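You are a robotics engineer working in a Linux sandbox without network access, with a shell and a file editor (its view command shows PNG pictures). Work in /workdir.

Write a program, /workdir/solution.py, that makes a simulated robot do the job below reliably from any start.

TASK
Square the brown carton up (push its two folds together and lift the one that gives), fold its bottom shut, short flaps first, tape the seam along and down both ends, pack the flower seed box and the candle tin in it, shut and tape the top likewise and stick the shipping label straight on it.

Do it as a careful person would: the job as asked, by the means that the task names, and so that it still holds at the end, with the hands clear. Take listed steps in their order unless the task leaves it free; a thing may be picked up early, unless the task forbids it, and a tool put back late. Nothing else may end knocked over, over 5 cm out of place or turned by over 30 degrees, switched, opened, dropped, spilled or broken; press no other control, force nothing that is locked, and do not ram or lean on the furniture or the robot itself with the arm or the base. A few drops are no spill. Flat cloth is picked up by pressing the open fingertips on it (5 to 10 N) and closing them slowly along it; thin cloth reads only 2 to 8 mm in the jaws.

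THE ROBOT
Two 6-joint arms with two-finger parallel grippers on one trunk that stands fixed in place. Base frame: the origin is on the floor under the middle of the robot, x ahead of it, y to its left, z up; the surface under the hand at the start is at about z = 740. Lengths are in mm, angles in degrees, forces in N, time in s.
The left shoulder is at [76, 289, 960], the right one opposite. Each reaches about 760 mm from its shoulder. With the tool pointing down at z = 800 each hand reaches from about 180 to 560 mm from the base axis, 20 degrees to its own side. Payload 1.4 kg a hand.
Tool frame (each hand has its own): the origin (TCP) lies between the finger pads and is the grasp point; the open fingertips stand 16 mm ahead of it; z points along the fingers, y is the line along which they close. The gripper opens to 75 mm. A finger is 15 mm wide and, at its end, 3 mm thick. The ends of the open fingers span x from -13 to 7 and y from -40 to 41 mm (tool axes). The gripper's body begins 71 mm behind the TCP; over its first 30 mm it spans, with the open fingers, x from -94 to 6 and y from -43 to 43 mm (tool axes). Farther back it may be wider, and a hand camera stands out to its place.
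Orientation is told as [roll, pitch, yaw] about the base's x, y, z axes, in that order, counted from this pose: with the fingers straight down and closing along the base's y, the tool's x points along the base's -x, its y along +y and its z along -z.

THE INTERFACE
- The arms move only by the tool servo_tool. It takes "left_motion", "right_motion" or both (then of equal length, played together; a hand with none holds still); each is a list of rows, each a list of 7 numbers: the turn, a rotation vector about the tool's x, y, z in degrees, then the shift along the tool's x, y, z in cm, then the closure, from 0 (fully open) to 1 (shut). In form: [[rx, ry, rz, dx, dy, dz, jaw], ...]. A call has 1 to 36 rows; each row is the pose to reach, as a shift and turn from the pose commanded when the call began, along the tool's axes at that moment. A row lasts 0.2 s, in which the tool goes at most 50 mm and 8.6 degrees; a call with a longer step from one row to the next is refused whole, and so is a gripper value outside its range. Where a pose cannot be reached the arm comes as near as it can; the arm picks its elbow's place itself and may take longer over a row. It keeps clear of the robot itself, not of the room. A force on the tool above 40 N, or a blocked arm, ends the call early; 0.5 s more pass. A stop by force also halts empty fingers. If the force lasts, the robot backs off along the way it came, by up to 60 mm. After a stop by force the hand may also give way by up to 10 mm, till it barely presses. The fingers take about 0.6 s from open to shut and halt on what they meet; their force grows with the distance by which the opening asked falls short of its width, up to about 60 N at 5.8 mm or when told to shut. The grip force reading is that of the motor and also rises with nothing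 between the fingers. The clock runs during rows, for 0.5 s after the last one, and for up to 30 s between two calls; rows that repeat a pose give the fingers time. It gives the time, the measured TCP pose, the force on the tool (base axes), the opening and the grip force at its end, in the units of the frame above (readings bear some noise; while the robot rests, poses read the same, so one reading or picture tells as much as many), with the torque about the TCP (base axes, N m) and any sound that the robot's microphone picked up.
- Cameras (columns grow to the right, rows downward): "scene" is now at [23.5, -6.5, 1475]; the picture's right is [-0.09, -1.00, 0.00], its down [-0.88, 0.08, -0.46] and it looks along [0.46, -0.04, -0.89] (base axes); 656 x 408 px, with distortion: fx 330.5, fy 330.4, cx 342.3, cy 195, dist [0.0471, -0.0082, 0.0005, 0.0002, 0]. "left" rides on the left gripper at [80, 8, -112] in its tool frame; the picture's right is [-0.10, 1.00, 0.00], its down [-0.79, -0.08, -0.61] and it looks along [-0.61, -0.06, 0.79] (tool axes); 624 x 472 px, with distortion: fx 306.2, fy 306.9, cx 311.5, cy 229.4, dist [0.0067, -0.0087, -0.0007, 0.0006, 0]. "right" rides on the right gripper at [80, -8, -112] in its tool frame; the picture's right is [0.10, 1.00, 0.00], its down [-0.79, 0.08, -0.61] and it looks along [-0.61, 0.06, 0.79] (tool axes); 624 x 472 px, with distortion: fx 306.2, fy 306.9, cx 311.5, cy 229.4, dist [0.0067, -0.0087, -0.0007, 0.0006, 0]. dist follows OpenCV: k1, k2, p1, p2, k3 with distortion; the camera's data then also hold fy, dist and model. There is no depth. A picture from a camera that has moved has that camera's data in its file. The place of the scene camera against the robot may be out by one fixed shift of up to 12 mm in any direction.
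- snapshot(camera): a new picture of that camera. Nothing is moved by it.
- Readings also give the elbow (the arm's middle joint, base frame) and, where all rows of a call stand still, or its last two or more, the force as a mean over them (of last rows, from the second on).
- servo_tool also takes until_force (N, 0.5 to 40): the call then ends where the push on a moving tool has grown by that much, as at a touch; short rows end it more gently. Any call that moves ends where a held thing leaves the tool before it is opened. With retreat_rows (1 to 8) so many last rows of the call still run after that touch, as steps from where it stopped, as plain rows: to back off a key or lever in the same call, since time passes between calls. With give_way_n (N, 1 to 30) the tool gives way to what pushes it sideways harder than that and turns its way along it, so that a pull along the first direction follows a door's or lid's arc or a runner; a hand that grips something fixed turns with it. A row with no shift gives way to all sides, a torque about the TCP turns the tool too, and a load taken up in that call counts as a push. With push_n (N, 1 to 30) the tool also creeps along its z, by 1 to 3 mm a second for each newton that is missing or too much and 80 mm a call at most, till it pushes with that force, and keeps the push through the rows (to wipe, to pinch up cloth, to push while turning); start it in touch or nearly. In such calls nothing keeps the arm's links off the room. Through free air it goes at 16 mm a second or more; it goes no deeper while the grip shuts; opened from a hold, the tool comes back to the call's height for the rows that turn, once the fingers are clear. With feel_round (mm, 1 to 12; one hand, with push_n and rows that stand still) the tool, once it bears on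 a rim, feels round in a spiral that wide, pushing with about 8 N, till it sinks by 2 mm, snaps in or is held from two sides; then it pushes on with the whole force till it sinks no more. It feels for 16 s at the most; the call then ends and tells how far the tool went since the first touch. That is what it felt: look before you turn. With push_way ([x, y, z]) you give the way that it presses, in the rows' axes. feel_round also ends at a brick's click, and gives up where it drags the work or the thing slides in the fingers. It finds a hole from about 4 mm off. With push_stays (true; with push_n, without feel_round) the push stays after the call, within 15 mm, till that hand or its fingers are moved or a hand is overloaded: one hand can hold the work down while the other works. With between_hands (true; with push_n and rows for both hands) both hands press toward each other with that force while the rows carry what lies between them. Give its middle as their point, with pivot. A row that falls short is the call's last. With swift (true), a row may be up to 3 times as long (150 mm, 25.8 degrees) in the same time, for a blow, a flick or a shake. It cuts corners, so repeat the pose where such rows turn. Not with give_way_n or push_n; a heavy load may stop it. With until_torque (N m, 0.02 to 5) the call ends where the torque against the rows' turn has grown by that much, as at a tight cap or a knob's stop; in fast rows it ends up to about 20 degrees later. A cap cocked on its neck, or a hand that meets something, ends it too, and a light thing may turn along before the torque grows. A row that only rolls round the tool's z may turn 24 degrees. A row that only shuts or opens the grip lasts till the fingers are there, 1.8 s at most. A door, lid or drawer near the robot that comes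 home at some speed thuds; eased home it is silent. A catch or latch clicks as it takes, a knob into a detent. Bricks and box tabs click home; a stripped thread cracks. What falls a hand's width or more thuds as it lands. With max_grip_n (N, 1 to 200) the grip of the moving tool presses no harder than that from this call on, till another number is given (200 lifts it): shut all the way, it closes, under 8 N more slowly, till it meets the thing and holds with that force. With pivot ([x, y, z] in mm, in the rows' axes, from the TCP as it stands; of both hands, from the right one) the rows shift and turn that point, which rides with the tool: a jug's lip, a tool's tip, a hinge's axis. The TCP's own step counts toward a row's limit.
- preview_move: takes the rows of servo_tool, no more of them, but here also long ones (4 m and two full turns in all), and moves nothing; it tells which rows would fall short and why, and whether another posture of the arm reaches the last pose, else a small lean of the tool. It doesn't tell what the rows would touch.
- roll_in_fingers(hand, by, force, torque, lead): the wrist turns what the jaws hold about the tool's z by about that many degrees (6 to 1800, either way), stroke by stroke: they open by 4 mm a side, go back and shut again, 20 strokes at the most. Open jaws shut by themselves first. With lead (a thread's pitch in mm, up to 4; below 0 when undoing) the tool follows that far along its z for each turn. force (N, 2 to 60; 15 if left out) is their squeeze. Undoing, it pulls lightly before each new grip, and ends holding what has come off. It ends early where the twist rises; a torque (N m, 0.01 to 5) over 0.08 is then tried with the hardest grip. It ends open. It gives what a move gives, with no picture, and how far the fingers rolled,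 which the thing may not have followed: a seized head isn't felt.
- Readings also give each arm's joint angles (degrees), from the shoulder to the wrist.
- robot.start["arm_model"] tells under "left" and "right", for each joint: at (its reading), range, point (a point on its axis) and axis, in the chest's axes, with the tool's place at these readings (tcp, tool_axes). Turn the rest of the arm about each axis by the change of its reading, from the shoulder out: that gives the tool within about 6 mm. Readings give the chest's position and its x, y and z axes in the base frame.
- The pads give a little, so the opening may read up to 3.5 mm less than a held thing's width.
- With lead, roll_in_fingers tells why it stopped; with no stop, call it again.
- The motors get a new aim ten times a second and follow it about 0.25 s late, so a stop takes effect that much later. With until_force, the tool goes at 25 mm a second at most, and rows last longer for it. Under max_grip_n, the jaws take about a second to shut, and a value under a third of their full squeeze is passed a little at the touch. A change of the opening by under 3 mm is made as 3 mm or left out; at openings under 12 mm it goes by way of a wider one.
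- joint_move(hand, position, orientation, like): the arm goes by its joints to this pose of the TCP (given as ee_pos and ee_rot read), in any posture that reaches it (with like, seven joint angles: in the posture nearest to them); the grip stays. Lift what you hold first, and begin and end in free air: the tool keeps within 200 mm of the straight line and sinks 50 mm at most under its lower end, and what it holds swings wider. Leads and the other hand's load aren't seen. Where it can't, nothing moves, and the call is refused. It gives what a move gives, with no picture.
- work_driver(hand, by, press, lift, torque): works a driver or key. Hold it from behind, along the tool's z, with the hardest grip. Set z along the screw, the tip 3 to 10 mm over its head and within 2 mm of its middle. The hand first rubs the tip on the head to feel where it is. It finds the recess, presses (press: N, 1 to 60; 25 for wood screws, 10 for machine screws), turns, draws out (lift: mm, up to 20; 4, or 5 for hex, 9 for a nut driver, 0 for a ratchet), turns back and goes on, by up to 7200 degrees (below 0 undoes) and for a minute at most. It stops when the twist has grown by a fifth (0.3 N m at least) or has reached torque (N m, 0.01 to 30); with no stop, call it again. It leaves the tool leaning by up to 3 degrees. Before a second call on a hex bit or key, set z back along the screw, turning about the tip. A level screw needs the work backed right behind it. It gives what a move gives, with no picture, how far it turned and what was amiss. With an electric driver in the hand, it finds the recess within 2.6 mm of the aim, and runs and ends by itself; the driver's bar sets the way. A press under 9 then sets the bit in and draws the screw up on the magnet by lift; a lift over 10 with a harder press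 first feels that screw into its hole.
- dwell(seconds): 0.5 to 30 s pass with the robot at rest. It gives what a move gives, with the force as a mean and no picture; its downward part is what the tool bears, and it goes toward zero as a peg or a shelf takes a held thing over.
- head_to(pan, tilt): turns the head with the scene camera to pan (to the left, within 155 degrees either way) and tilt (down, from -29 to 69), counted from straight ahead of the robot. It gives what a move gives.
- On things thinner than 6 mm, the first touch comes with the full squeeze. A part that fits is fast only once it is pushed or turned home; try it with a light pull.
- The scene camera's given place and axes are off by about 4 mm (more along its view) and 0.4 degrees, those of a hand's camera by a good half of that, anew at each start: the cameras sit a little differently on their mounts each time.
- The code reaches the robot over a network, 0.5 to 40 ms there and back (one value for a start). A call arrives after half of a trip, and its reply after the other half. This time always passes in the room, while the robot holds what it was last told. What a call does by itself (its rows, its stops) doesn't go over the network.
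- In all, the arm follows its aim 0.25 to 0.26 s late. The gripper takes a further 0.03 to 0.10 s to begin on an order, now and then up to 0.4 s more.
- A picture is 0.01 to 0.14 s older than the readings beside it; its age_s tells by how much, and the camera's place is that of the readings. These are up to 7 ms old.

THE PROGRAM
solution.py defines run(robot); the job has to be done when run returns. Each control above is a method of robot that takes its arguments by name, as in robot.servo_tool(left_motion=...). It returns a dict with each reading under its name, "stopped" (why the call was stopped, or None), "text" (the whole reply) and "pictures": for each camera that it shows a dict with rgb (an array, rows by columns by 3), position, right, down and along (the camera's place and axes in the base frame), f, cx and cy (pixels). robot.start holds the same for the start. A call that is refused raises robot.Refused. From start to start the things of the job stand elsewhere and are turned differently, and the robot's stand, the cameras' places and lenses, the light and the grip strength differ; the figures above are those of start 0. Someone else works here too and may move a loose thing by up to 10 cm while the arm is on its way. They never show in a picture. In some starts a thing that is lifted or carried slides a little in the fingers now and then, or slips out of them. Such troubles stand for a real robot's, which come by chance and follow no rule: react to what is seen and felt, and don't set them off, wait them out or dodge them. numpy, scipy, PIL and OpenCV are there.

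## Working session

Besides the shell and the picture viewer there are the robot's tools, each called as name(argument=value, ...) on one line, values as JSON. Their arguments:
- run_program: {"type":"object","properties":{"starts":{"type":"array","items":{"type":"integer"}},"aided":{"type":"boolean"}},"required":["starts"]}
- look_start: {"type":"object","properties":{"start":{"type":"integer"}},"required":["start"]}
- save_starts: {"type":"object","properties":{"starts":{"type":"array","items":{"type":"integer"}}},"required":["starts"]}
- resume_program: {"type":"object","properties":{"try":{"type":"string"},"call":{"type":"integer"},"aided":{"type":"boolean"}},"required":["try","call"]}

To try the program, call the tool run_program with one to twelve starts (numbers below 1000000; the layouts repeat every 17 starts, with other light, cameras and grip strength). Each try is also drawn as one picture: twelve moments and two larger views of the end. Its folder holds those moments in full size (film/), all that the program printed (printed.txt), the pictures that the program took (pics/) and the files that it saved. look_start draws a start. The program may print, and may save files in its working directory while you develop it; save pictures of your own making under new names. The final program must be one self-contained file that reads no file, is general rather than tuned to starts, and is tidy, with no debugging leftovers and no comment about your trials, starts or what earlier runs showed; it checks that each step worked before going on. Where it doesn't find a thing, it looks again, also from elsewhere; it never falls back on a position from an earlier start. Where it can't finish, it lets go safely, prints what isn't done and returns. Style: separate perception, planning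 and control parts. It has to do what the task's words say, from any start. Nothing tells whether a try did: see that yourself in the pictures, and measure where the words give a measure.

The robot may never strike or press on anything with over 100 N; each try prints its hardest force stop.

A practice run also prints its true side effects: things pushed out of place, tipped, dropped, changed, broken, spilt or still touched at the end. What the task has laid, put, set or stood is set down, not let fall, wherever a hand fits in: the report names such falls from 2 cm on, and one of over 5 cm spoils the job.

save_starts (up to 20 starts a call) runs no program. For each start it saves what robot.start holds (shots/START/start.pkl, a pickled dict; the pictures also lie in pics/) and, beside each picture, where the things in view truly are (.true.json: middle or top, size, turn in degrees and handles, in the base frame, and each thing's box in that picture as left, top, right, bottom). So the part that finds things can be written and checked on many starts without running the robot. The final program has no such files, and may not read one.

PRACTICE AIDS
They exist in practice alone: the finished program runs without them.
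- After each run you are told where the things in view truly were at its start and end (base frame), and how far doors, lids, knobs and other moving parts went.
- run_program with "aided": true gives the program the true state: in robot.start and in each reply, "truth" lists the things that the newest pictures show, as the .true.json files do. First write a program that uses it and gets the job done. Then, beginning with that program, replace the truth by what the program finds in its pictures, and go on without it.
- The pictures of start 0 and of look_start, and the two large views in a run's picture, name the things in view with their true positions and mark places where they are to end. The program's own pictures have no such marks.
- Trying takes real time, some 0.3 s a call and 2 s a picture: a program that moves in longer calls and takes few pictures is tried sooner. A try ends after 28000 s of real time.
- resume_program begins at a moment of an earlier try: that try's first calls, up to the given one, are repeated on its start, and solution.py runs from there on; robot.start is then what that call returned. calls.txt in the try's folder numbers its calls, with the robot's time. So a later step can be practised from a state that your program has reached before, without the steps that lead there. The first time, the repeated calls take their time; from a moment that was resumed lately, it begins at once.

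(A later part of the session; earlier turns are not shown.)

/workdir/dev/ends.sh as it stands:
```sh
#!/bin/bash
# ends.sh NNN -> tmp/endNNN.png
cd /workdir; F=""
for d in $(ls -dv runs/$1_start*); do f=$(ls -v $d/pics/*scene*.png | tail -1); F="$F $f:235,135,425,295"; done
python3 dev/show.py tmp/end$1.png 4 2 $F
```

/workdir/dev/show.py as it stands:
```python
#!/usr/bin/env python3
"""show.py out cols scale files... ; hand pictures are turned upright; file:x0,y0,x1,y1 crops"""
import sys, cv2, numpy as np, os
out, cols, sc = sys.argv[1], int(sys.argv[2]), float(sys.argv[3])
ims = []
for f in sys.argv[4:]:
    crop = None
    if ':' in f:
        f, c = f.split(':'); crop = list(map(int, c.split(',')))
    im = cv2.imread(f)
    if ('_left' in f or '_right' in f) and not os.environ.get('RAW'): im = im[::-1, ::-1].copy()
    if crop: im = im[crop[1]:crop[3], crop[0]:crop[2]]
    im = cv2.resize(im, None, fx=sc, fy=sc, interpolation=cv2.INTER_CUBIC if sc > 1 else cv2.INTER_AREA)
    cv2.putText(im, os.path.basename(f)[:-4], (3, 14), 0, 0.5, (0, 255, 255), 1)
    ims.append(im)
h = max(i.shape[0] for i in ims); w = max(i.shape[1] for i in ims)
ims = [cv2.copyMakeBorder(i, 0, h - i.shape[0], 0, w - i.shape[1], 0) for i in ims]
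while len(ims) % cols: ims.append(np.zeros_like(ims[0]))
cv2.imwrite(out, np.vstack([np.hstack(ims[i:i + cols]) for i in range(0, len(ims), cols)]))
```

run_program(starts=[222,223,224,225,226,227,228,229,230,231])

```text
start 222: the program ran to its end; ended at 1239 s after 1251 calls; force stops 0; side effects: none; picture: runs/159_start222/film.png
truly, at the start (base frame, mm): brown carton middle [474.0, -265.0, 742.0], turned -75.0 degrees; flower seed box middle [502.0, -58.0, 760.0], turned -146.0 degrees; brown carton inside top [431.0, -277.0, 818.0], turned -75.0 degrees; candle tin middle [560.0, 66.0, 761.0], turned 85.0 degrees; shipping label middle [673.0, 47.0, 815.0], turned -116.0 degrees; brown carton left bottom flap middle [383.0, -254.0, 748.0], turned to 0.0 degrees (shut 90.0, open 0.0); brown carton front bottom flap middle [389.0, -289.0, 742.0], turned to 0.0 degrees (shut 90.0, open 0.0); brown carton left wall middle [465.0, -231.0, 748.0], turned to 2.0 degrees (shut 90.0, open 0.0); brown carton back bottom flap middle [428.0, -433.0, 751.0], turned to 0.0 degrees (shut 90.0, open 0.0); brown carton left top flap middle [547.0, -209.0, 748.0], turned to 0.0 degrees (shut 90.0, open 0.0); brown carton front top flap middle [560.0, -242.0, 742.0], turned to 0.0 degrees (shut 90.0, open 0.0); brown carton back wall middle [514.0, -410.0, 751.0], turned to 178.0 degrees (shut 90.0, open 0.0); spare tape roll middle [485.0, 255.0, 764.0], turned -90.0 degrees; brown carton back top flap middle [600.0, -386.0, 751.0], turned to 0.0 degrees (shut 90.0, open 0.0)
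truly, at the end (base frame, mm): brown carton middle [451.0, -183.0, 792.0], turned -166.0 degrees; shipping label middle [425.0, -82.0, 845.0], turned -76.0 degrees; spare tape roll middle [485.0, 255.0, 764.0], turned -90.0 degrees; green tape gun middle [517.0, -596.0, 769.0], turned 10.0 degrees; brown carton back wall middle [407.0, -36.0, 792.0], turned to 92.6 degrees (shut 90.0, open 0.0); brown carton right wall middle [321.0, -137.0, 792.0], turned to 87.4 degrees (shut 90.0, open 0.0); brown carton right top flap middle [357.0, -126.0, 839.0], turned to 90.0 degrees (shut 90.0, open 0.0)
truly, parts that move: brown carton left bottom flap turns from 90 (shut) to 0 (open) degrees: 0 at the start, 0 to 148 on the way, 89.7 at the end; brown carton front bottom flap turns from 90 (shut) to 0 (open) degrees: 0 at the start, -3.1 to 90.3 on the way, 90 at the end; brown carton left wall turns from 90 (shut) to 0 (open) degrees: 2 at the start, 2 to 135 on the way, 87.4 at the end; brown carton back bottom flap turns from 90 (shut) to 0 (open) degrees: 0 at the start, -13.3 to 90.3 on the way, 90 at the end; brown carton left top flap turns from 90 (shut) to 0 (open) degrees: 0 at the start, 0 to 152.7 on the way, 92.5 at the end; brown carton front top flap turns from 90 (shut) to 0 (open) degrees: 0 at the start, -1.7 to 90.4 on the way, 90.3 at the end; brown carton back wall turns from 90 (shut) to 0 (open) degrees: 178 at the start, 45 to 178 on the way, 92.6 at the end; brown carton back top flap turns from 90 (shut) to 0 (open) degrees: 0 at the start, -0.8 to 90.3 on the way, 90.3 at the end
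done

start 223: the program ran to its end; ended at 1277 s after 1342 calls; force stops 0; side effects: none; picture: runs/159_start223/film.png
truly, at the start (base frame, mm): brown carton middle [465.0, -229.0, 742.0], turned -93.0 degrees; flower seed box middle [363.0, 52.0, 760.0], turned -86.0 degrees; brown carton inside top [421.0, -227.0, 818.0], turned -93.0 degrees; candle tin middle [465.0, 140.0, 761.0], turned -118.0 degrees; shipping label middle [617.0, 58.0, 815.0], turned -114.0 degrees; brown carton left bottom flap middle [382.0, -190.0, 748.0], turned to 0.0 degrees (shut 90.0, open 0.0); brown carton front bottom flap middle [377.0, -225.0, 742.0], turned to 0.0 degrees (shut 90.0, open 0.0); brown carton left wall middle [467.0, -194.0, 748.0], turned to 2.0 degrees (shut 90.0, open 0.0); brown carton back bottom flap middle [370.0, -375.0, 751.0], turned to 0.0 degrees (shut 90.0, open 0.0); brown carton back wall middle [459.0, -379.0, 751.0], turned to 178.0 degrees (shut 90.0, open 0.0); brown carton left top flap middle [552.0, -198.0, 748.0], turned to 0.0 degrees (shut 90.0, open 0.0); brown carton front top flap middle [554.0, -233.0, 742.0], turned to 0.0 degrees (shut 90.0, open 0.0); spare tape roll middle [435.0, 255.0, 764.0], turned -90.0 degrees; brown carton back top flap middle [548.0, -383.0, 751.0], turned to 0.0 degrees (shut 90.0, open 0.0)
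truly, at the end (base frame, mm): shipping label middle [425.0, -63.0, 845.0], turned -73.0 degrees; spare tape roll middle [435.0, 255.0, 764.0], turned -90.0 degrees; brown carton back wall middle [405.0, -17.0, 792.0], turned to 91.8 degrees (shut 90.0, open 0.0); green tape gun middle [535.0, -631.0, 769.0], turned 13.0 degrees; brown carton back top flap middle [417.0, -54.0, 843.0], turned to 90.3 degrees (shut 90.0, open 0.0)
truly, parts that move: brown carton left bottom flap turns from 90 (shut) to 0 (open) degrees: 0 at the start, 0 to 145.4 on the way, 89.7 at the end; brown carton front bottom flap turns from 90 (shut) to 0 (open) degrees: 0 at the start, 0 to 90.3 on the way, 90 at the end; brown carton left wall turns from 90 (shut) to 0 (open) degrees: 2 at the start, 2 to 135 on the way, 88.2 at the end; brown carton back bottom flap turns from 90 (shut) to 0 (open) degrees: 0 at the start, -12.2 to 90.3 on the way, 90 at the end; brown carton back wall turns from 90 (shut) to 0 (open) degrees: 178 at the start, 45 to 178 on the way, 91.8 at the end; brown carton left top flap turns from 90 (shut) to 0 (open) degrees: 0 at the start, 0 to 145.3 on the way, 90 at the end; brown carton front top flap turns from 90 (shut) to 0 (open) degrees: 0 at the start, -2.4 to 90.3 on the way, 90.2 at the end; brown carton back top flap turns from 90 (shut) to 0 (open) degrees: 0 at the start, -0.9 to 90.3 on the way, 90.3 at the end
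trouble: the tape gun has been moved
trouble: the tape gun has been moved
trouble: the tape gun has been moved
done

start 224: the program ran to its end; ended at 1220 s after 1260 calls; force stops 0; side effects: none; picture: runs/159_start224/film.png
truly, at the start (base frame, mm): flower seed box middle [350.0, -44.0, 760.0], turned -15.0 degrees; brown carton inside top [427.0, -239.0, 818.0], turned -85.0 degrees; candle tin middle [468.0, 21.0, 761.0], turned -20.0 degrees; shipping label middle [577.0, -19.0, 815.0], turned -89.0 degrees; spare tape roll middle [385.0, 305.0, 764.0], turned -90.0 degrees; brown carton left bottom flap middle [383.0, -208.0, 748.0], turned to 0.0 degrees (shut 90.0, open 0.0); brown carton front bottom flap middle [383.0, -243.0, 742.0], turned to 0.0 degrees (shut 90.0, open 0.0); brown carton left wall middle [468.0, -200.0, 748.0], turned to 2.0 degrees (shut 90.0, open 0.0); brown carton back bottom flap middle [396.0, -392.0, 751.0], turned to 0.0 degrees (shut 90.0, open 0.0); spare printer roll middle [605.0, 275.0, 780.0], turned -90.0 degrees; brown carton left top flap middle [553.0, -192.0, 748.0], turned to 0.0 degrees (shut 90.0, open 0.0); brown carton back wall middle [485.0, -384.0, 751.0], turned to 178.0 degrees (shut 90.0, open 0.0); brown carton front top flap middle [560.0, -227.0, 742.0], turned to 0.0 degrees (shut 90.0, open 0.0); label feeder middle [603.0, -19.0, 777.0], turned -89.0 degrees; brown carton back top flap middle [573.0, -376.0, 751.0], turned to 0.0 degrees (shut 90.0, open 0.0)
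truly, at the end (base frame, mm): brown carton middle [469.0, -264.0, 792.0], turned -176.0 degrees; shipping label middle [461.0, -157.0, 845.0], turned -86.0 degrees; spare tape roll middle [385.0, 305.0, 764.0], turned -90.0 degrees; green tape gun middle [495.0, -632.0, 769.0], turned 4.0 degrees; brown carton right top flap middle [386.0, -192.0, 839.0], turned to 90.0 degrees (shut 90.0, open 0.0); brown carton right wall middle [348.0, -196.0, 792.0], turned to 87.4 degrees (shut 90.0, open 0.0); brown carton front top flap middle [466.0, -226.0, 843.0], turned to 90.3 degrees (shut 90.0, open 0.0); spare tape roll middle [465.0, -805.0, 764.0], turned -90.0 degrees; spare printer roll middle [605.0, 275.0, 780.0], turned -90.0 degrees
truly, parts that move: brown carton left bottom flap turns from 90 (shut) to 0 (open) degrees: 0 at the start, 0 to 149.5 on the way, 89.7 at the end; brown carton front bottom flap turns from 90 (shut) to 0 (open) degrees: 0 at the start, -0.4 to 90.3 on the way, 90 at the end; brown carton left wall turns from 90 (shut) to 0 (open) degrees: 2 at the start, 2 to 135 on the way, 87.4 at the end; brown carton back bottom flap turns from 90 (shut) to 0 (open) degrees: 0 at the start, -13.3 to 90.3 on the way, 90 at the end; brown carton left top flap turns from 90 (shut) to 0 (open) degrees: 0 at the start, 0 to 151 on the way, 91.7 at the end; brown carton back wall turns from 90 (shut) to 0 (open) degrees: 178 at the start, 45 to 178 on the way, 92.6 at the end; brown carton front top flap turns from 90 (shut) to 0 (open) degrees: 0 at the start, -1.9 to 90.4 on the way, 90.3 at the end; brown carton back top flap turns from 90 (shut) to 0 (open) degrees: 0 at the start, -3.2 to 90.3 on the way, 90.3 at the end
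done

start 225: the program ran to its end; ended at 1258 s after 1306 calls; force stops 0; side effects: none; picture: runs/159_start225/film.png
truly, at the start (base frame, mm): brown carton middle [399.0, -160.0, 742.0], turned -95.0 degrees; flower seed box middle [315.0, 69.0, 760.0], turned 167.0 degrees; brown carton inside top [355.0, -156.0, 818.0], turned -95.0 degrees; candle tin middle [388.0, 216.0, 761.0], turned 12.0 degrees; shipping label middle [567.0, 91.0, 815.0], turned -122.0 degrees; brown carton front bottom flap middle [311.0, -152.0, 742.0], turned to 0.0 degrees (shut 90.0, open 0.0); brown carton back bottom flap middle [297.0, -301.0, 751.0], turned to 0.0 degrees (shut 90.0, open 0.0); brown carton left bottom flap middle [318.0, -117.0, 748.0], turned to 0.0 degrees (shut 90.0, open 0.0); brown carton back wall middle [385.0, -310.0, 751.0], turned to 178.0 degrees (shut 90.0, open 0.0); brown carton left wall middle [402.0, -125.0, 748.0], turned to 2.0 degrees (shut 90.0, open 0.0); brown carton front top flap middle [488.0, -169.0, 742.0], turned to 0.0 degrees (shut 90.0, open 0.0); brown carton back top flap middle [473.0, -318.0, 751.0], turned to 0.0 degrees (shut 90.0, open 0.0); brown carton left top flap middle [487.0, -133.0, 748.0], turned to 0.0 degrees (shut 90.0, open 0.0); spare tape roll middle [385.0, 355.0, 764.0], turned -90.0 degrees; green tape gun middle [468.0, -521.0, 769.0], turned 5.0 degrees; label feeder middle [589.0, 77.0, 777.0], turned -122.0 degrees
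truly, at the end (base frame, mm): brown carton middle [452.0, -179.0, 792.0], turned -167.0 degrees; shipping label middle [430.0, -77.0, 845.0], turned -78.0 degrees; spare tape roll middle [385.0, 355.0, 764.0], turned -90.0 degrees; green tape gun middle [460.0, -520.0, 769.0], turned 6.0 degrees; spare tape roll middle [465.0, -755.0, 764.0], turned -90.0 degrees; brown carton back wall middle [415.0, -30.0, 792.0], turned to 91.7 degrees (shut 90.0, open 0.0); brown carton back top flap middle [423.0, -67.0, 843.0], turned to 90.3 degrees (shut 90.0, open 0.0); spare printer roll middle [605.0, 325.0, 780.0], turned -90.0 degrees
truly, parts that move: brown carton front bottom flap turns from 90 (shut) to 0 (open) degrees: 0 at the start, -1.2 to 90.3 on the way, 90 at the end; brown carton back bottom flap turns from 90 (shut) to 0 (open) degrees: 0 at the start, -13 to 90.3 on the way, 90 at the end; brown carton left bottom flap turns from 90 (shut) to 0 (open) degrees: 0 at the start, 0 to 143.2 on the way, 89.7 at the end; brown carton back wall turns from 90 (shut) to 0 (open) degrees: 178 at the start, 45 to 178 on the way, 91.7 at the end; brown carton left wall turns from 90 (shut) to 0 (open) degrees: 2 at the start, 2 to 135 on the way, 88.3 at the end; brown carton front top flap turns from 90 (shut) to 0 (open) degrees: 0 at the start, -5.2 to 90.3 on the way, 90.2 at the end; brown carton back top flap turns from 90 (shut) to 0 (open) degrees: 0 at the start, -3.4 to 90.3 on the way, 90.3 at the end; brown carton left top flap turns from 90 (shut) to 0 (open) degrees: 0 at the start, 0 to 146.9 on the way, 90 at the end
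trouble: stopped in row 14 (right hand): the held thing left the tool
done

start 226: the program ran to its end; ended at 1286 s after 1298 calls; force stops 0; side effects: none; picture: runs/159_start226/film.png
truly, at the start (base frame, mm): brown carton middle [475.0, -182.0, 742.0], turned -65.0 degrees; flower seed box middle [421.0, 6.0, 760.0], turned 166.0 degrees; brown carton inside top [435.0, -201.0, 818.0], turned -65.0 degrees; candle tin middle [580.0, 129.0, 761.0], turned 157.0 degrees; shipping label middle [657.0, -62.0, 815.0], turned -60.0 degrees; brown carton left bottom flap middle [383.0, -186.0, 748.0], turned to 0.0 degrees (shut 90.0, open 0.0); brown carton front bottom flap middle [395.0, -220.0, 742.0], turned to 0.0 degrees (shut 90.0, open 0.0); brown carton left wall middle [460.0, -150.0, 748.0], turned to 2.0 degrees (shut 90.0, open 0.0); brown carton back bottom flap middle [459.0, -355.0, 751.0], turned to 0.0 degrees (shut 90.0, open 0.0); brown carton left top flap middle [537.0, -114.0, 748.0], turned to 0.0 degrees (shut 90.0, open 0.0); brown carton front top flap middle [555.0, -144.0, 742.0], turned to 0.0 degrees (shut 90.0, open 0.0); brown carton back wall middle [539.0, -317.0, 751.0], turned to 178.0 degrees (shut 90.0, open 0.0); brown carton back top flap middle [620.0, -279.0, 751.0], turned to 0.0 degrees (shut 90.0, open 0.0); spare tape roll middle [485.0, 255.0, 764.0], turned -90.0 degrees; label feeder middle [679.0, -49.0, 777.0], turned -60.0 degrees
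truly, at the end (base frame, mm): brown carton middle [457.0, -15.0, 792.0], turned -171.0 degrees; candle tin middle [423.0, 76.0, 766.0], turned 22.0 degrees; shipping label middle [446.0, 37.0, 845.0], turned -81.0 degrees; brown carton right top flap middle [369.0, 50.0, 839.0], turned to 90.0 degrees (shut 90.0, open 0.0); brown carton back top flap middle [433.0, 97.0, 843.0], turned to 90.2 degrees (shut 90.0, open 0.0); brown carton back wall middle [426.0, 135.0, 792.0], turned to 92.6 degrees (shut 90.0, open 0.0); brown carton right wall middle [332.0, 42.0, 792.0], turned to 87.4 degrees (shut 90.0, open 0.0); spare tape roll middle [485.0, 255.0, 764.0], turned -90.0 degrees; brown carton front top flap middle [451.0, 22.0, 843.0], turned to 90.3 degrees (shut 90.0, open 0.0); brown carton left top flap middle [515.0, 70.0, 838.0], turned to 92.2 degrees (shut 90.0, open 0.0)
truly, parts that move: brown carton left bottom flap turns from 90 (shut) to 0 (open) degrees: 0 at the start, 0 to 152.6 on the way, 89.7 at the end; brown carton front bottom flap turns from 90 (shut) to 0 (open) degrees: 0 at the start, -0.6 to 90.4 on the way, 90 at the end; brown carton left wall turns from 90 (shut) to 0 (open) degrees: 2 at the start, 2 to 135 on the way, 87.4 at the end; brown carton back bottom flap turns from 90 (shut) to 0 (open) degrees: 0 at the start, -11.8 to 90.3 on the way, 90.2 at the end; brown carton left top flap turns from 90 (shut) to 0 (open) degrees: 0 at the start, 0 to 151.8 on the way, 92.2 at the end; brown carton front top flap turns from 90 (shut) to 0 (open) degrees: 0 at the start, -1.7 to 90.4 on the way, 90.3 at the end; brown carton back wall turns from 90 (shut) to 0 (open) degrees: 178 at the start, 45 to 178 on the way, 92.6 at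 the end; brown carton back top flap turns from 90 (shut) to 0 (open) degrees: 0 at the start, -0.7 to 90.3 on the way, 90.2 at the end
done

start 227: the program ran to its end; ended at 1186 s after 1196 calls; force stops 0; side effects: none; picture: runs/159_start227/film.png
truly, at the start (base frame, mm): brown carton middle [407.0, -192.0, 742.0], turned -107.0 degrees; flower seed box middle [256.0, -60.0, 760.0], turned -85.0 degrees; brown carton inside top [365.0, -178.0, 818.0], turned -107.0 degrees; candle tin middle [313.0, 134.0, 761.0], turned 113.0 degrees; shipping label middle [433.0, 127.0, 815.0], turned -54.0 degrees; brown carton front bottom flap middle [322.0, -165.0, 742.0], turned to 0.0 degrees (shut 90.0, open 0.0); brown carton left bottom flap middle [337.0, -133.0, 748.0], turned to 0.0 degrees (shut 90.0, open 0.0); brown carton back bottom flap middle [278.0, -308.0, 751.0], turned to 0.0 degrees (shut 90.0, open 0.0); brown carton left wall middle [418.0, -158.0, 748.0], turned to 2.0 degrees (shut 90.0, open 0.0); brown carton back wall middle [363.0, -335.0, 751.0], turned to 178.0 degrees (shut 90.0, open 0.0); label feeder middle [454.0, 143.0, 777.0], turned -54.0 degrees; brown carton front top flap middle [492.0, -218.0, 742.0], turned to 0.0 degrees (shut 90.0, open 0.0); brown carton left top flap middle [499.0, -183.0, 748.0], turned to 0.0 degrees (shut 90.0, open 0.0); brown carton back top flap middle [448.0, -361.0, 751.0], turned to 0.0 degrees (shut 90.0, open 0.0); spare tape roll middle [385.0, 305.0, 764.0], turned -90.0 degrees; leaflet middle [711.0, -185.0, 873.0], turned -95.0 degrees
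truly, at the end (base frame, mm): brown carton middle [454.0, -186.0, 792.0], turned -167.0 degrees; shipping label middle [428.0, -87.0, 845.0], turned -78.0 degrees; spare tape roll middle [385.0, 305.0, 764.0], turned -90.0 degrees; label feeder middle [454.0, 143.0, 777.0], turned -54.0 degrees; green tape gun middle [499.0, -527.0, 769.0], turned 10.0 degrees; brown carton back wall middle [412.0, -38.0, 792.0], turned to 92.5 degrees (shut 90.0, open 0.0); spare printer roll middle [605.0, 275.0, 780.0], turned -90.0 degrees; brown carton right wall middle [324.0, -138.0, 792.0], turned to 87.5 degrees (shut 90.0, open 0.0)
truly, parts that move: brown carton front bottom flap turns from 90 (shut) to 0 (open) degrees: 0 at the start, -1.6 to 90.3 on the way, 90 at the end; brown carton left bottom flap turns from 90 (shut) to 0 (open) degrees: 0 at the start, 0 to 146.9 on the way, 89.7 at the end; brown carton back bottom flap turns from 90 (shut) to 0 (open) degrees: 0 at the start, -13.5 to 90.3 on the way, 90 at the end; brown carton left wall turns from 90 (shut) to 0 (open) degrees: 2 at the start, 2 to 135 on the way, 87.5 at the end; brown carton back wall turns from 90 (shut) to 0 (open) degrees: 178 at the start, 45 to 178 on the way, 92.5 at the end; brown carton front top flap turns from 90 (shut) to 0 (open) degrees: 0 at the start, -2 to 90.4 on the way, 90.3 at the end; brown carton left top flap turns from 90 (shut) to 0 (open) degrees: 0 at the start, 0 to 150.7 on the way, 91.6 at the end; brown carton back top flap turns from 90 (shut) to 0 (open) degrees: 0 at the start, -0.7 to 90.2 on the way, 90.2 at the end
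trouble: the flower seed box has been moved
done

start 228: the program ran to its end; ended at 1167 s after 1125 calls; force stops 0; side effects: none; picture: runs/159_start228/film.png
truly, at the start (base frame, mm): brown carton middle [439.0, -166.0, 742.0], turned -104.0 degrees; flower seed box middle [393.0, 54.0, 760.0], turned -5.0 degrees; brown carton inside top [396.0, -155.0, 818.0], turned -104.0 degrees; candle tin middle [365.0, 161.0, 761.0], turned 73.0 degrees; shipping label middle [621.0, 59.0, 815.0], turned -82.0 degrees; brown carton left bottom flap middle [365.0, -111.0, 748.0], turned to 0.0 degrees (shut 90.0, open 0.0); brown carton front bottom flap middle [353.0, -144.0, 742.0], turned to 0.0 degrees (shut 90.0, open 0.0); brown carton back bottom flap middle [315.0, -289.0, 751.0], turned to 0.0 degrees (shut 90.0, open 0.0); brown carton left wall middle [447.0, -132.0, 748.0], turned to 2.0 degrees (shut 90.0, open 0.0); brown carton back wall middle [401.0, -311.0, 751.0], turned to 178.0 degrees (shut 90.0, open 0.0); brown carton left top flap middle [530.0, -153.0, 748.0], turned to 0.0 degrees (shut 90.0, open 0.0); brown carton front top flap middle [525.0, -188.0, 742.0], turned to 0.0 degrees (shut 90.0, open 0.0); brown carton back top flap middle [487.0, -333.0, 751.0], turned to 0.0 degrees (shut 90.0, open 0.0); spare tape roll middle [435.0, 305.0, 764.0], turned -90.0 degrees
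truly, at the end (base frame, mm): candle tin middle [426.0, -96.0, 766.0], turned -89.0 degrees; shipping label middle [455.0, -139.0, 845.0], turned -78.0 degrees; spare tape roll middle [435.0, 305.0, 764.0], turned -90.0 degrees; green tape gun middle [530.0, -647.0, 769.0], turned -7.0 degrees
truly, parts that move: brown carton left bottom flap turns from 90 (shut) to 0 (open) degrees: 0 at the start, 0 to 146.6 on the way, 89.7 at the end; brown carton front bottom flap turns from 90 (shut) to 0 (open) degrees: 0 at the start, -0.5 to 90.3 on the way, 90 at the end; brown carton back bottom flap turns from 90 (shut) to 0 (open) degrees: 0 at the start, -12.1 to 90.3 on the way, 90 at the end; brown carton left wall turns from 90 (shut) to 0 (open) degrees: 2 at the start, 2 to 135 on the way, 87.4 at the end; brown carton back wall turns from 90 (shut) to 0 (open) degrees: 178 at the start, 45 to 178 on the way, 92.6 at the end; brown carton left top flap turns from 90 (shut) to 0 (open) degrees: 0 at the start, 0 to 150.3 on the way, 91.3 at the end; brown carton front top flap turns from 90 (shut) to 0 (open) degrees: 0 at the start, -2.6 to 90.3 on the way, 90.3 at the end; brown carton back top flap turns from 90 (shut) to 0 (open) degrees: 0 at the start, -0.5 to 90.3 on the way, 90.1 at the end
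done

start 229: the program ran to its end; ended at 1185 s after 1160 calls; force stops 0; side effects: none; picture: runs/159_start229/film.png
truly, at the start (base frame, mm): brown carton middle [419.0, -165.0, 742.0], turned -86.0 degrees; flower seed box middle [402.0, 94.0, 760.0], turned 97.0 degrees; brown carton inside top [374.0, -168.0, 818.0], turned -86.0 degrees; candle tin middle [395.0, 254.0, 761.0], turned -19.0 degrees; shipping label middle [572.0, 125.0, 815.0], turned -81.0 degrees; brown carton left bottom flap middle [332.0, -136.0, 748.0], turned to 0.0 degrees (shut 90.0, open 0.0); brown carton front bottom flap middle [330.0, -171.0, 742.0], turned to 0.0 degrees (shut 90.0, open 0.0); brown carton left wall middle [417.0, -130.0, 748.0], turned to 2.0 degrees (shut 90.0, open 0.0); spare tape roll middle [435.0, 355.0, 764.0], turned -90.0 degrees; brown carton back bottom flap middle [340.0, -321.0, 751.0], turned to 0.0 degrees (shut 90.0, open 0.0); brown carton left top flap middle [501.0, -124.0, 748.0], turned to 0.0 degrees (shut 90.0, open 0.0); label feeder middle [598.0, 129.0, 777.0], turned -81.0 degrees; brown carton front top flap middle [508.0, -159.0, 742.0], turned to 0.0 degrees (shut 90.0, open 0.0); brown carton back wall middle [429.0, -315.0, 751.0], turned to 178.0 degrees (shut 90.0, open 0.0); brown carton back top flap middle [517.0, -309.0, 751.0], turned to 0.0 degrees (shut 90.0, open 0.0); spare printer roll middle [655.0, 325.0, 780.0], turned -90.0 degrees
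truly, at the end (base frame, mm): brown carton middle [454.0, -182.0, 792.0], turned -166.0 degrees; shipping label middle [427.0, -81.0, 845.0], turned -76.0 degrees; spare tape roll middle [435.0, 355.0, 764.0], turned -90.0 degrees; green tape gun middle [495.0, -600.0, 769.0], turned 3.0 degrees; brown carton back wall middle [411.0, -35.0, 792.0], turned to 92.6 degrees (shut 90.0, open 0.0); brown carton right wall middle [324.0, -135.0, 792.0], turned to 87.4 degrees (shut 90.0, open 0.0); brown carton right top flap middle [360.0, -125.0, 839.0], turned to 90.0 degrees (shut 90.0, open 0.0)
truly, parts that move: brown carton left bottom flap turns from 90 (shut) to 0 (open) degrees: 0 at the start, 0 to 148.6 on the way, 89.7 at the end; brown carton front bottom flap turns from 90 (shut) to 0 (open) degrees: 0 at the start, -0.9 to 90.3 on the way, 90 at the end; brown carton left wall turns from 90 (shut) to 0 (open) degrees: 2 at the start, 2 to 135 on the way, 87.4 at the end; brown carton back bottom flap turns from 90 (shut) to 0 (open) degrees: 0 at the start, -12.4 to 90.3 on the way, 90 at the end; brown carton left top flap turns from 90 (shut) to 0 (open) degrees: 0 at the start, 0 to 151.4 on the way, 92 at the end; brown carton front top flap turns from 90 (shut) to 0 (open) degrees: 0 at the start, -2.4 to 90.4 on the way, 90.3 at the end; brown carton back wall turns from 90 (shut) to 0 (open) degrees: 178 at the start, 45 to 178 on the way, 92.6 at the end; brown carton back top flap turns from 90 (shut) to 0 (open) degrees: 0 at the start, -1.3 to 90.3 on the way, 90.3 at the end
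done

start 230: the program ran to its end; ended at 1227 s after 1192 calls; force stops 0; side effects: none; picture: runs/159_start230/film.png
truly, at the start (base frame, mm): brown carton middle [482.0, -253.0, 742.0], turned -89.0 degrees; flower seed box middle [461.0, -54.0, 760.0], turned 169.0 degrees; brown carton inside top [438.0, -253.0, 818.0], turned -89.0 degrees; candle tin middle [391.0, 61.0, 761.0], turned -118.0 degrees; shipping label middle [595.0, 63.0, 815.0], turned -113.0 degrees; brown carton left bottom flap middle [397.0, -219.0, 748.0], turned to 0.0 degrees (shut 90.0, open 0.0); brown carton front bottom flap middle [394.0, -254.0, 742.0], turned to 0.0 degrees (shut 90.0, open 0.0); brown carton left wall middle [482.0, -217.0, 748.0], turned to 2.0 degrees (shut 90.0, open 0.0); brown carton back bottom flap middle [396.0, -404.0, 751.0], turned to 0.0 degrees (shut 90.0, open 0.0); brown carton back wall middle [484.0, -402.0, 751.0], turned to 178.0 degrees (shut 90.0, open 0.0); brown carton left top flap middle [567.0, -216.0, 748.0], turned to 0.0 degrees (shut 90.0, open 0.0); brown carton front top flap middle [571.0, -251.0, 742.0], turned to 0.0 degrees (shut 90.0, open 0.0); brown carton back top flap middle [573.0, -401.0, 751.0], turned to 0.0 degrees (shut 90.0, open 0.0); spare tape roll middle [485.0, 255.0, 764.0], turned -90.0 degrees; label feeder middle [619.0, 53.0, 777.0], turned -113.0 degrees; green tape gun middle [550.0, -579.0, 769.0], turned 6.0 degrees
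truly, at the end (base frame, mm): brown carton middle [459.0, -182.0, 792.0], turned -167.0 degrees; shipping label middle [430.0, -76.0, 845.0], turned -77.0 degrees; spare tape roll middle [485.0, 255.0, 764.0], turned -90.0 degrees; green tape gun middle [551.0, -587.0, 769.0], turned 6.0 degrees; brown carton back wall middle [419.0, -33.0, 792.0], turned to 92.6 degrees (shut 90.0, open 0.0)
truly, parts that move: brown carton left bottom flap turns from 90 (shut) to 0 (open) degrees: 0 at the start, 0 to 149.8 on the way, 89.7 at the end; brown carton front bottom flap turns from 90 (shut) to 0 (open) degrees: 0 at the start, -0.6 to 90.3 on the way, 90 at the end; brown carton left wall turns from 90 (shut) to 0 (open) degrees: 2 at the start, 2 to 135 on the way, 87.4 at the end; brown carton back bottom flap turns from 90 (shut) to 0 (open) degrees: 0 at the start, -10.6 to 90.3 on the way, 90 at the end; brown carton back wall turns from 90 (shut) to 0 (open) degrees: 178 at the start, 45 to 178 on the way, 92.6 at the end; brown carton left top flap turns from 90 (shut) to 0 (open) degrees: 0 at the start, 0 to 148.9 on the way, 90.4 at the end; brown carton front top flap turns from 90 (shut) to 0 (open) degrees: 0 at the start, -1.5 to 90.4 on the way, 90.2 at the end; brown carton back top flap turns from 90 (shut) to 0 (open) degrees: 0 at the start, -5.8 to 90.1 on the way, 90.1 at the end
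done

start 231: the program ran to its end; ended at 1256 s after 1233 calls; force stops 0; side effects: none; picture: runs/159_start231/film.png
truly, at the start (base frame, mm): brown carton middle [335.0, -187.0, 742.0], turned -99.0 degrees; flower seed box middle [255.0, 47.0, 760.0], turned 131.0 degrees; brown carton inside top [291.0, -179.0, 818.0], turned -99.0 degrees; candle tin middle [417.0, 144.0, 761.0], turned 163.0 degrees; shipping label middle [525.0, 116.0, 815.0], turned -76.0 degrees; spare tape roll middle [335.0, 355.0, 764.0], turned -90.0 degrees; brown carton left wall middle [341.0, -152.0, 748.0], turned to 2.0 degrees (shut 90.0, open 0.0); brown carton left top flap middle [425.0, -165.0, 748.0], turned to 0.0 degrees (shut 90.0, open 0.0); brown carton front top flap middle [423.0, -201.0, 742.0], turned to 0.0 degrees (shut 90.0, open 0.0); brown carton left bottom flap middle [257.0, -138.0, 748.0], turned to 0.0 degrees (shut 90.0, open 0.0); brown carton front bottom flap middle [248.0, -172.0, 742.0], turned to 0.0 degrees (shut 90.0, open 0.0); brown carton back wall middle [312.0, -334.0, 751.0], turned to 178.0 degrees (shut 90.0, open 0.0); brown carton back top flap middle [399.0, -349.0, 751.0], turned to 0.0 degrees (shut 90.0, open 0.0); brown carton back bottom flap middle [224.0, -320.0, 751.0], turned to 0.0 degrees (shut 90.0, open 0.0); spare printer roll middle [555.0, 325.0, 780.0], turned -90.0 degrees; green tape gun middle [450.0, -557.0, 769.0], turned 13.0 degrees
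truly, at the end (base frame, mm): brown carton middle [453.0, -186.0, 792.0], turned -167.0 degrees; shipping label middle [426.0, -85.0, 845.0], turned -77.0 degrees; spare tape roll middle [335.0, 355.0, 764.0], turned -90.0 degrees; green tape gun middle [443.0, -562.0, 769.0], turned 14.0 degrees; spare tape roll middle [415.0, -755.0, 764.0], turned -90.0 degrees; spare printer roll middle [555.0, 325.0, 780.0], turned -90.0 degrees; brown carton back wall middle [412.0, -38.0, 792.0], turned to 92.5 degrees (shut 90.0, open 0.0); label feeder middle [550.0, 122.0, 777.0], turned -76.0 degrees; brown carton right wall middle [323.0, -137.0, 792.0], turned to 87.5 degrees (shut 90.0, open 0.0); brown carton right top flap middle [360.0, -127.0, 839.0], turned to 90.0 degrees (shut 90.0, open 0.0)
truly, parts that move: brown carton left wall turns from 90 (shut) to 0 (open) degrees: 2 at the start, 2 to 135 on the way, 87.5 at the end; brown carton left top flap turns from 90 (shut) to 0 (open) degrees: 0 at the start, 0 to 150 on the way, 91 at the end; brown carton front top flap turns from 90 (shut) to 0 (open) degrees: 0 at the start, -2.4 to 90.3 on the way, 90.3 at the end; brown carton left bottom flap turns from 90 (shut) to 0 (open) degrees: 0 at the start, 0 to 145.2 on the way, 89.7 at the end; brown carton front bottom flap turns from 90 (shut) to 0 (open) degrees: 0 at the start, -2.5 to 90.3 on the way, 90 at the end; brown carton back wall turns from 90 (shut) to 0 (open) degrees: 178 at the start, 45 to 178 on the way, 92.5 at the end; brown carton back top flap turns from 90 (shut) to 0 (open) degrees: 0 at the start, -7.5 to 90.3 on the way, 90.3 at the end; brown carton back bottom flap turns from 90 (shut) to 0 (open) degrees: 0 at the start, -14.7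 to 90.3 on the way, 90 at the end
done
```

```bash
cd /workdir && cmp solution.py tmp/final_159.py && echo same && dev/ends.sh 159; ls runs | tail -12
```

```text
same
157_start220
158_start220
159_start222
159_start223
159_start224
159_start225
159_start226
159_start227
159_start228
159_start229
159_start230
159_start231
```

View /workdir/tmp/end159.png

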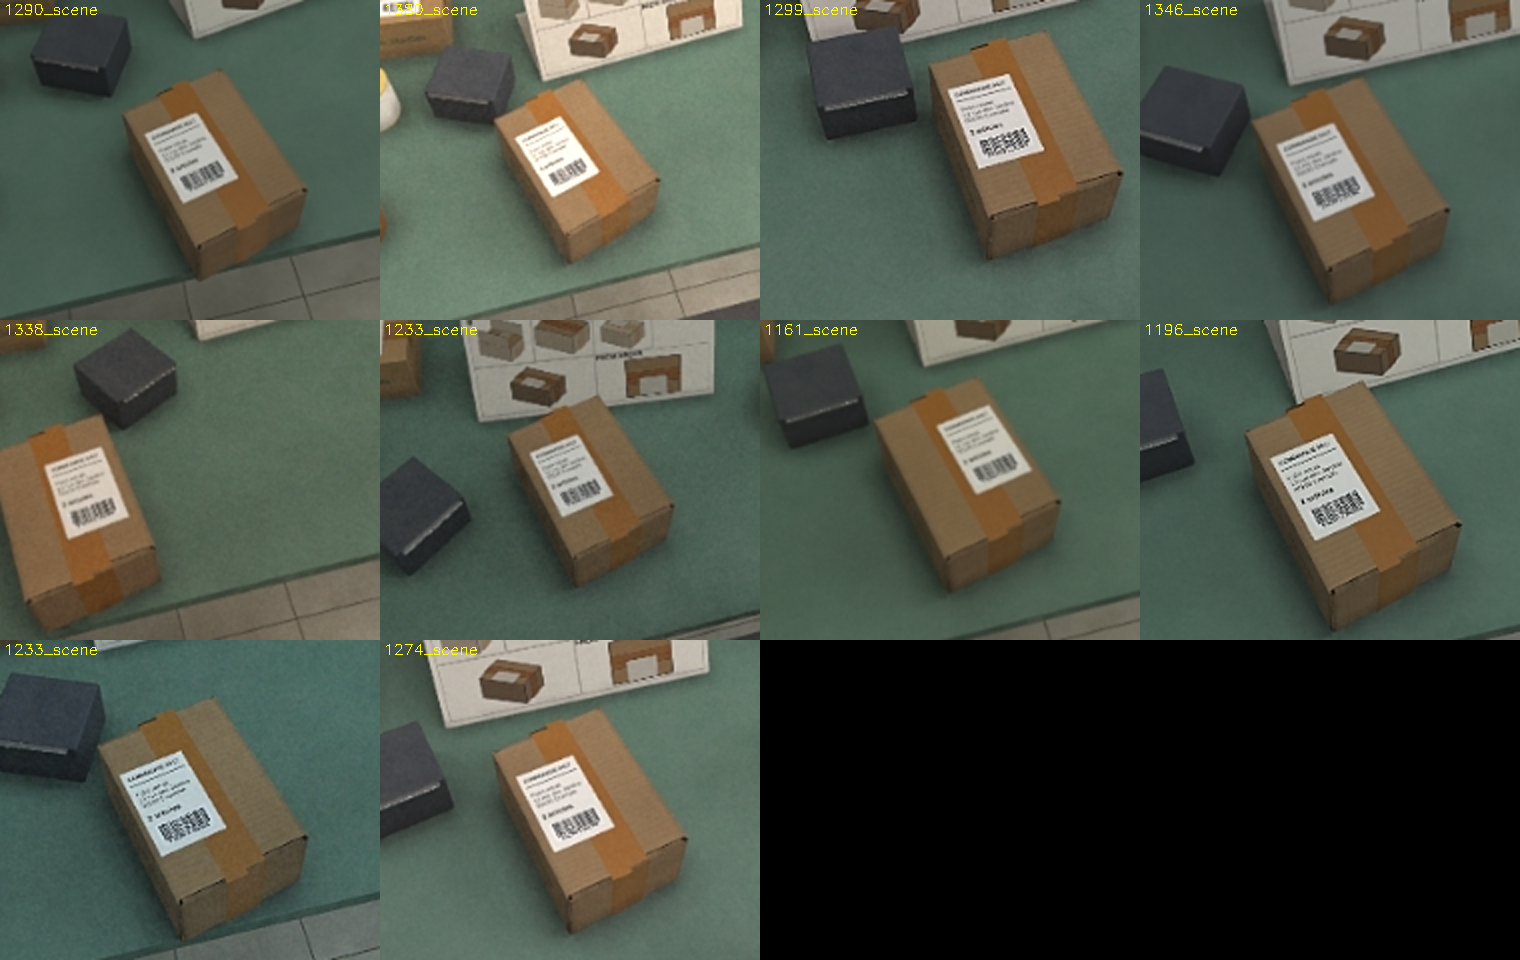

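```bash
cd /workdir && cat dev/ends.sh; cat runs/159_start223/printed.txt; ls runs/159_start223 runs/159_start223/film
```

```text
#!/bin/bash
# ends.sh NNN -> tmp/endNNN.png
cd /workdir; F=""
for d in $(ls -dv runs/$1_start*); do f=$(ls -v $d/pics/*scene*.png | tail -1); F="$F $f:235,135,425,295"; done
python3 dev/show.py tmp/end$1.png 4 2 $F
trouble: the tape gun has been moved
trouble: the tape gun has been moved
trouble: the tape gun has been moved
done
runs/159_start223:
calls.txt
film
film.png
pics
printed.txt
solution.py

runs/159_start223/film:
00_0s.png
01_67s.png
02_152s.png
03_300s.png
04_495s.png
05_618s.png
06_762s.png
07_889s.png
08_984s.png
09_1080s.png
10_1204s.png
11_1277s.png
```

```bash
cd /workdir && grep -n "tape gun has been moved" -B45 -A25 solution.py | head -150
```

```text
(no output)
```

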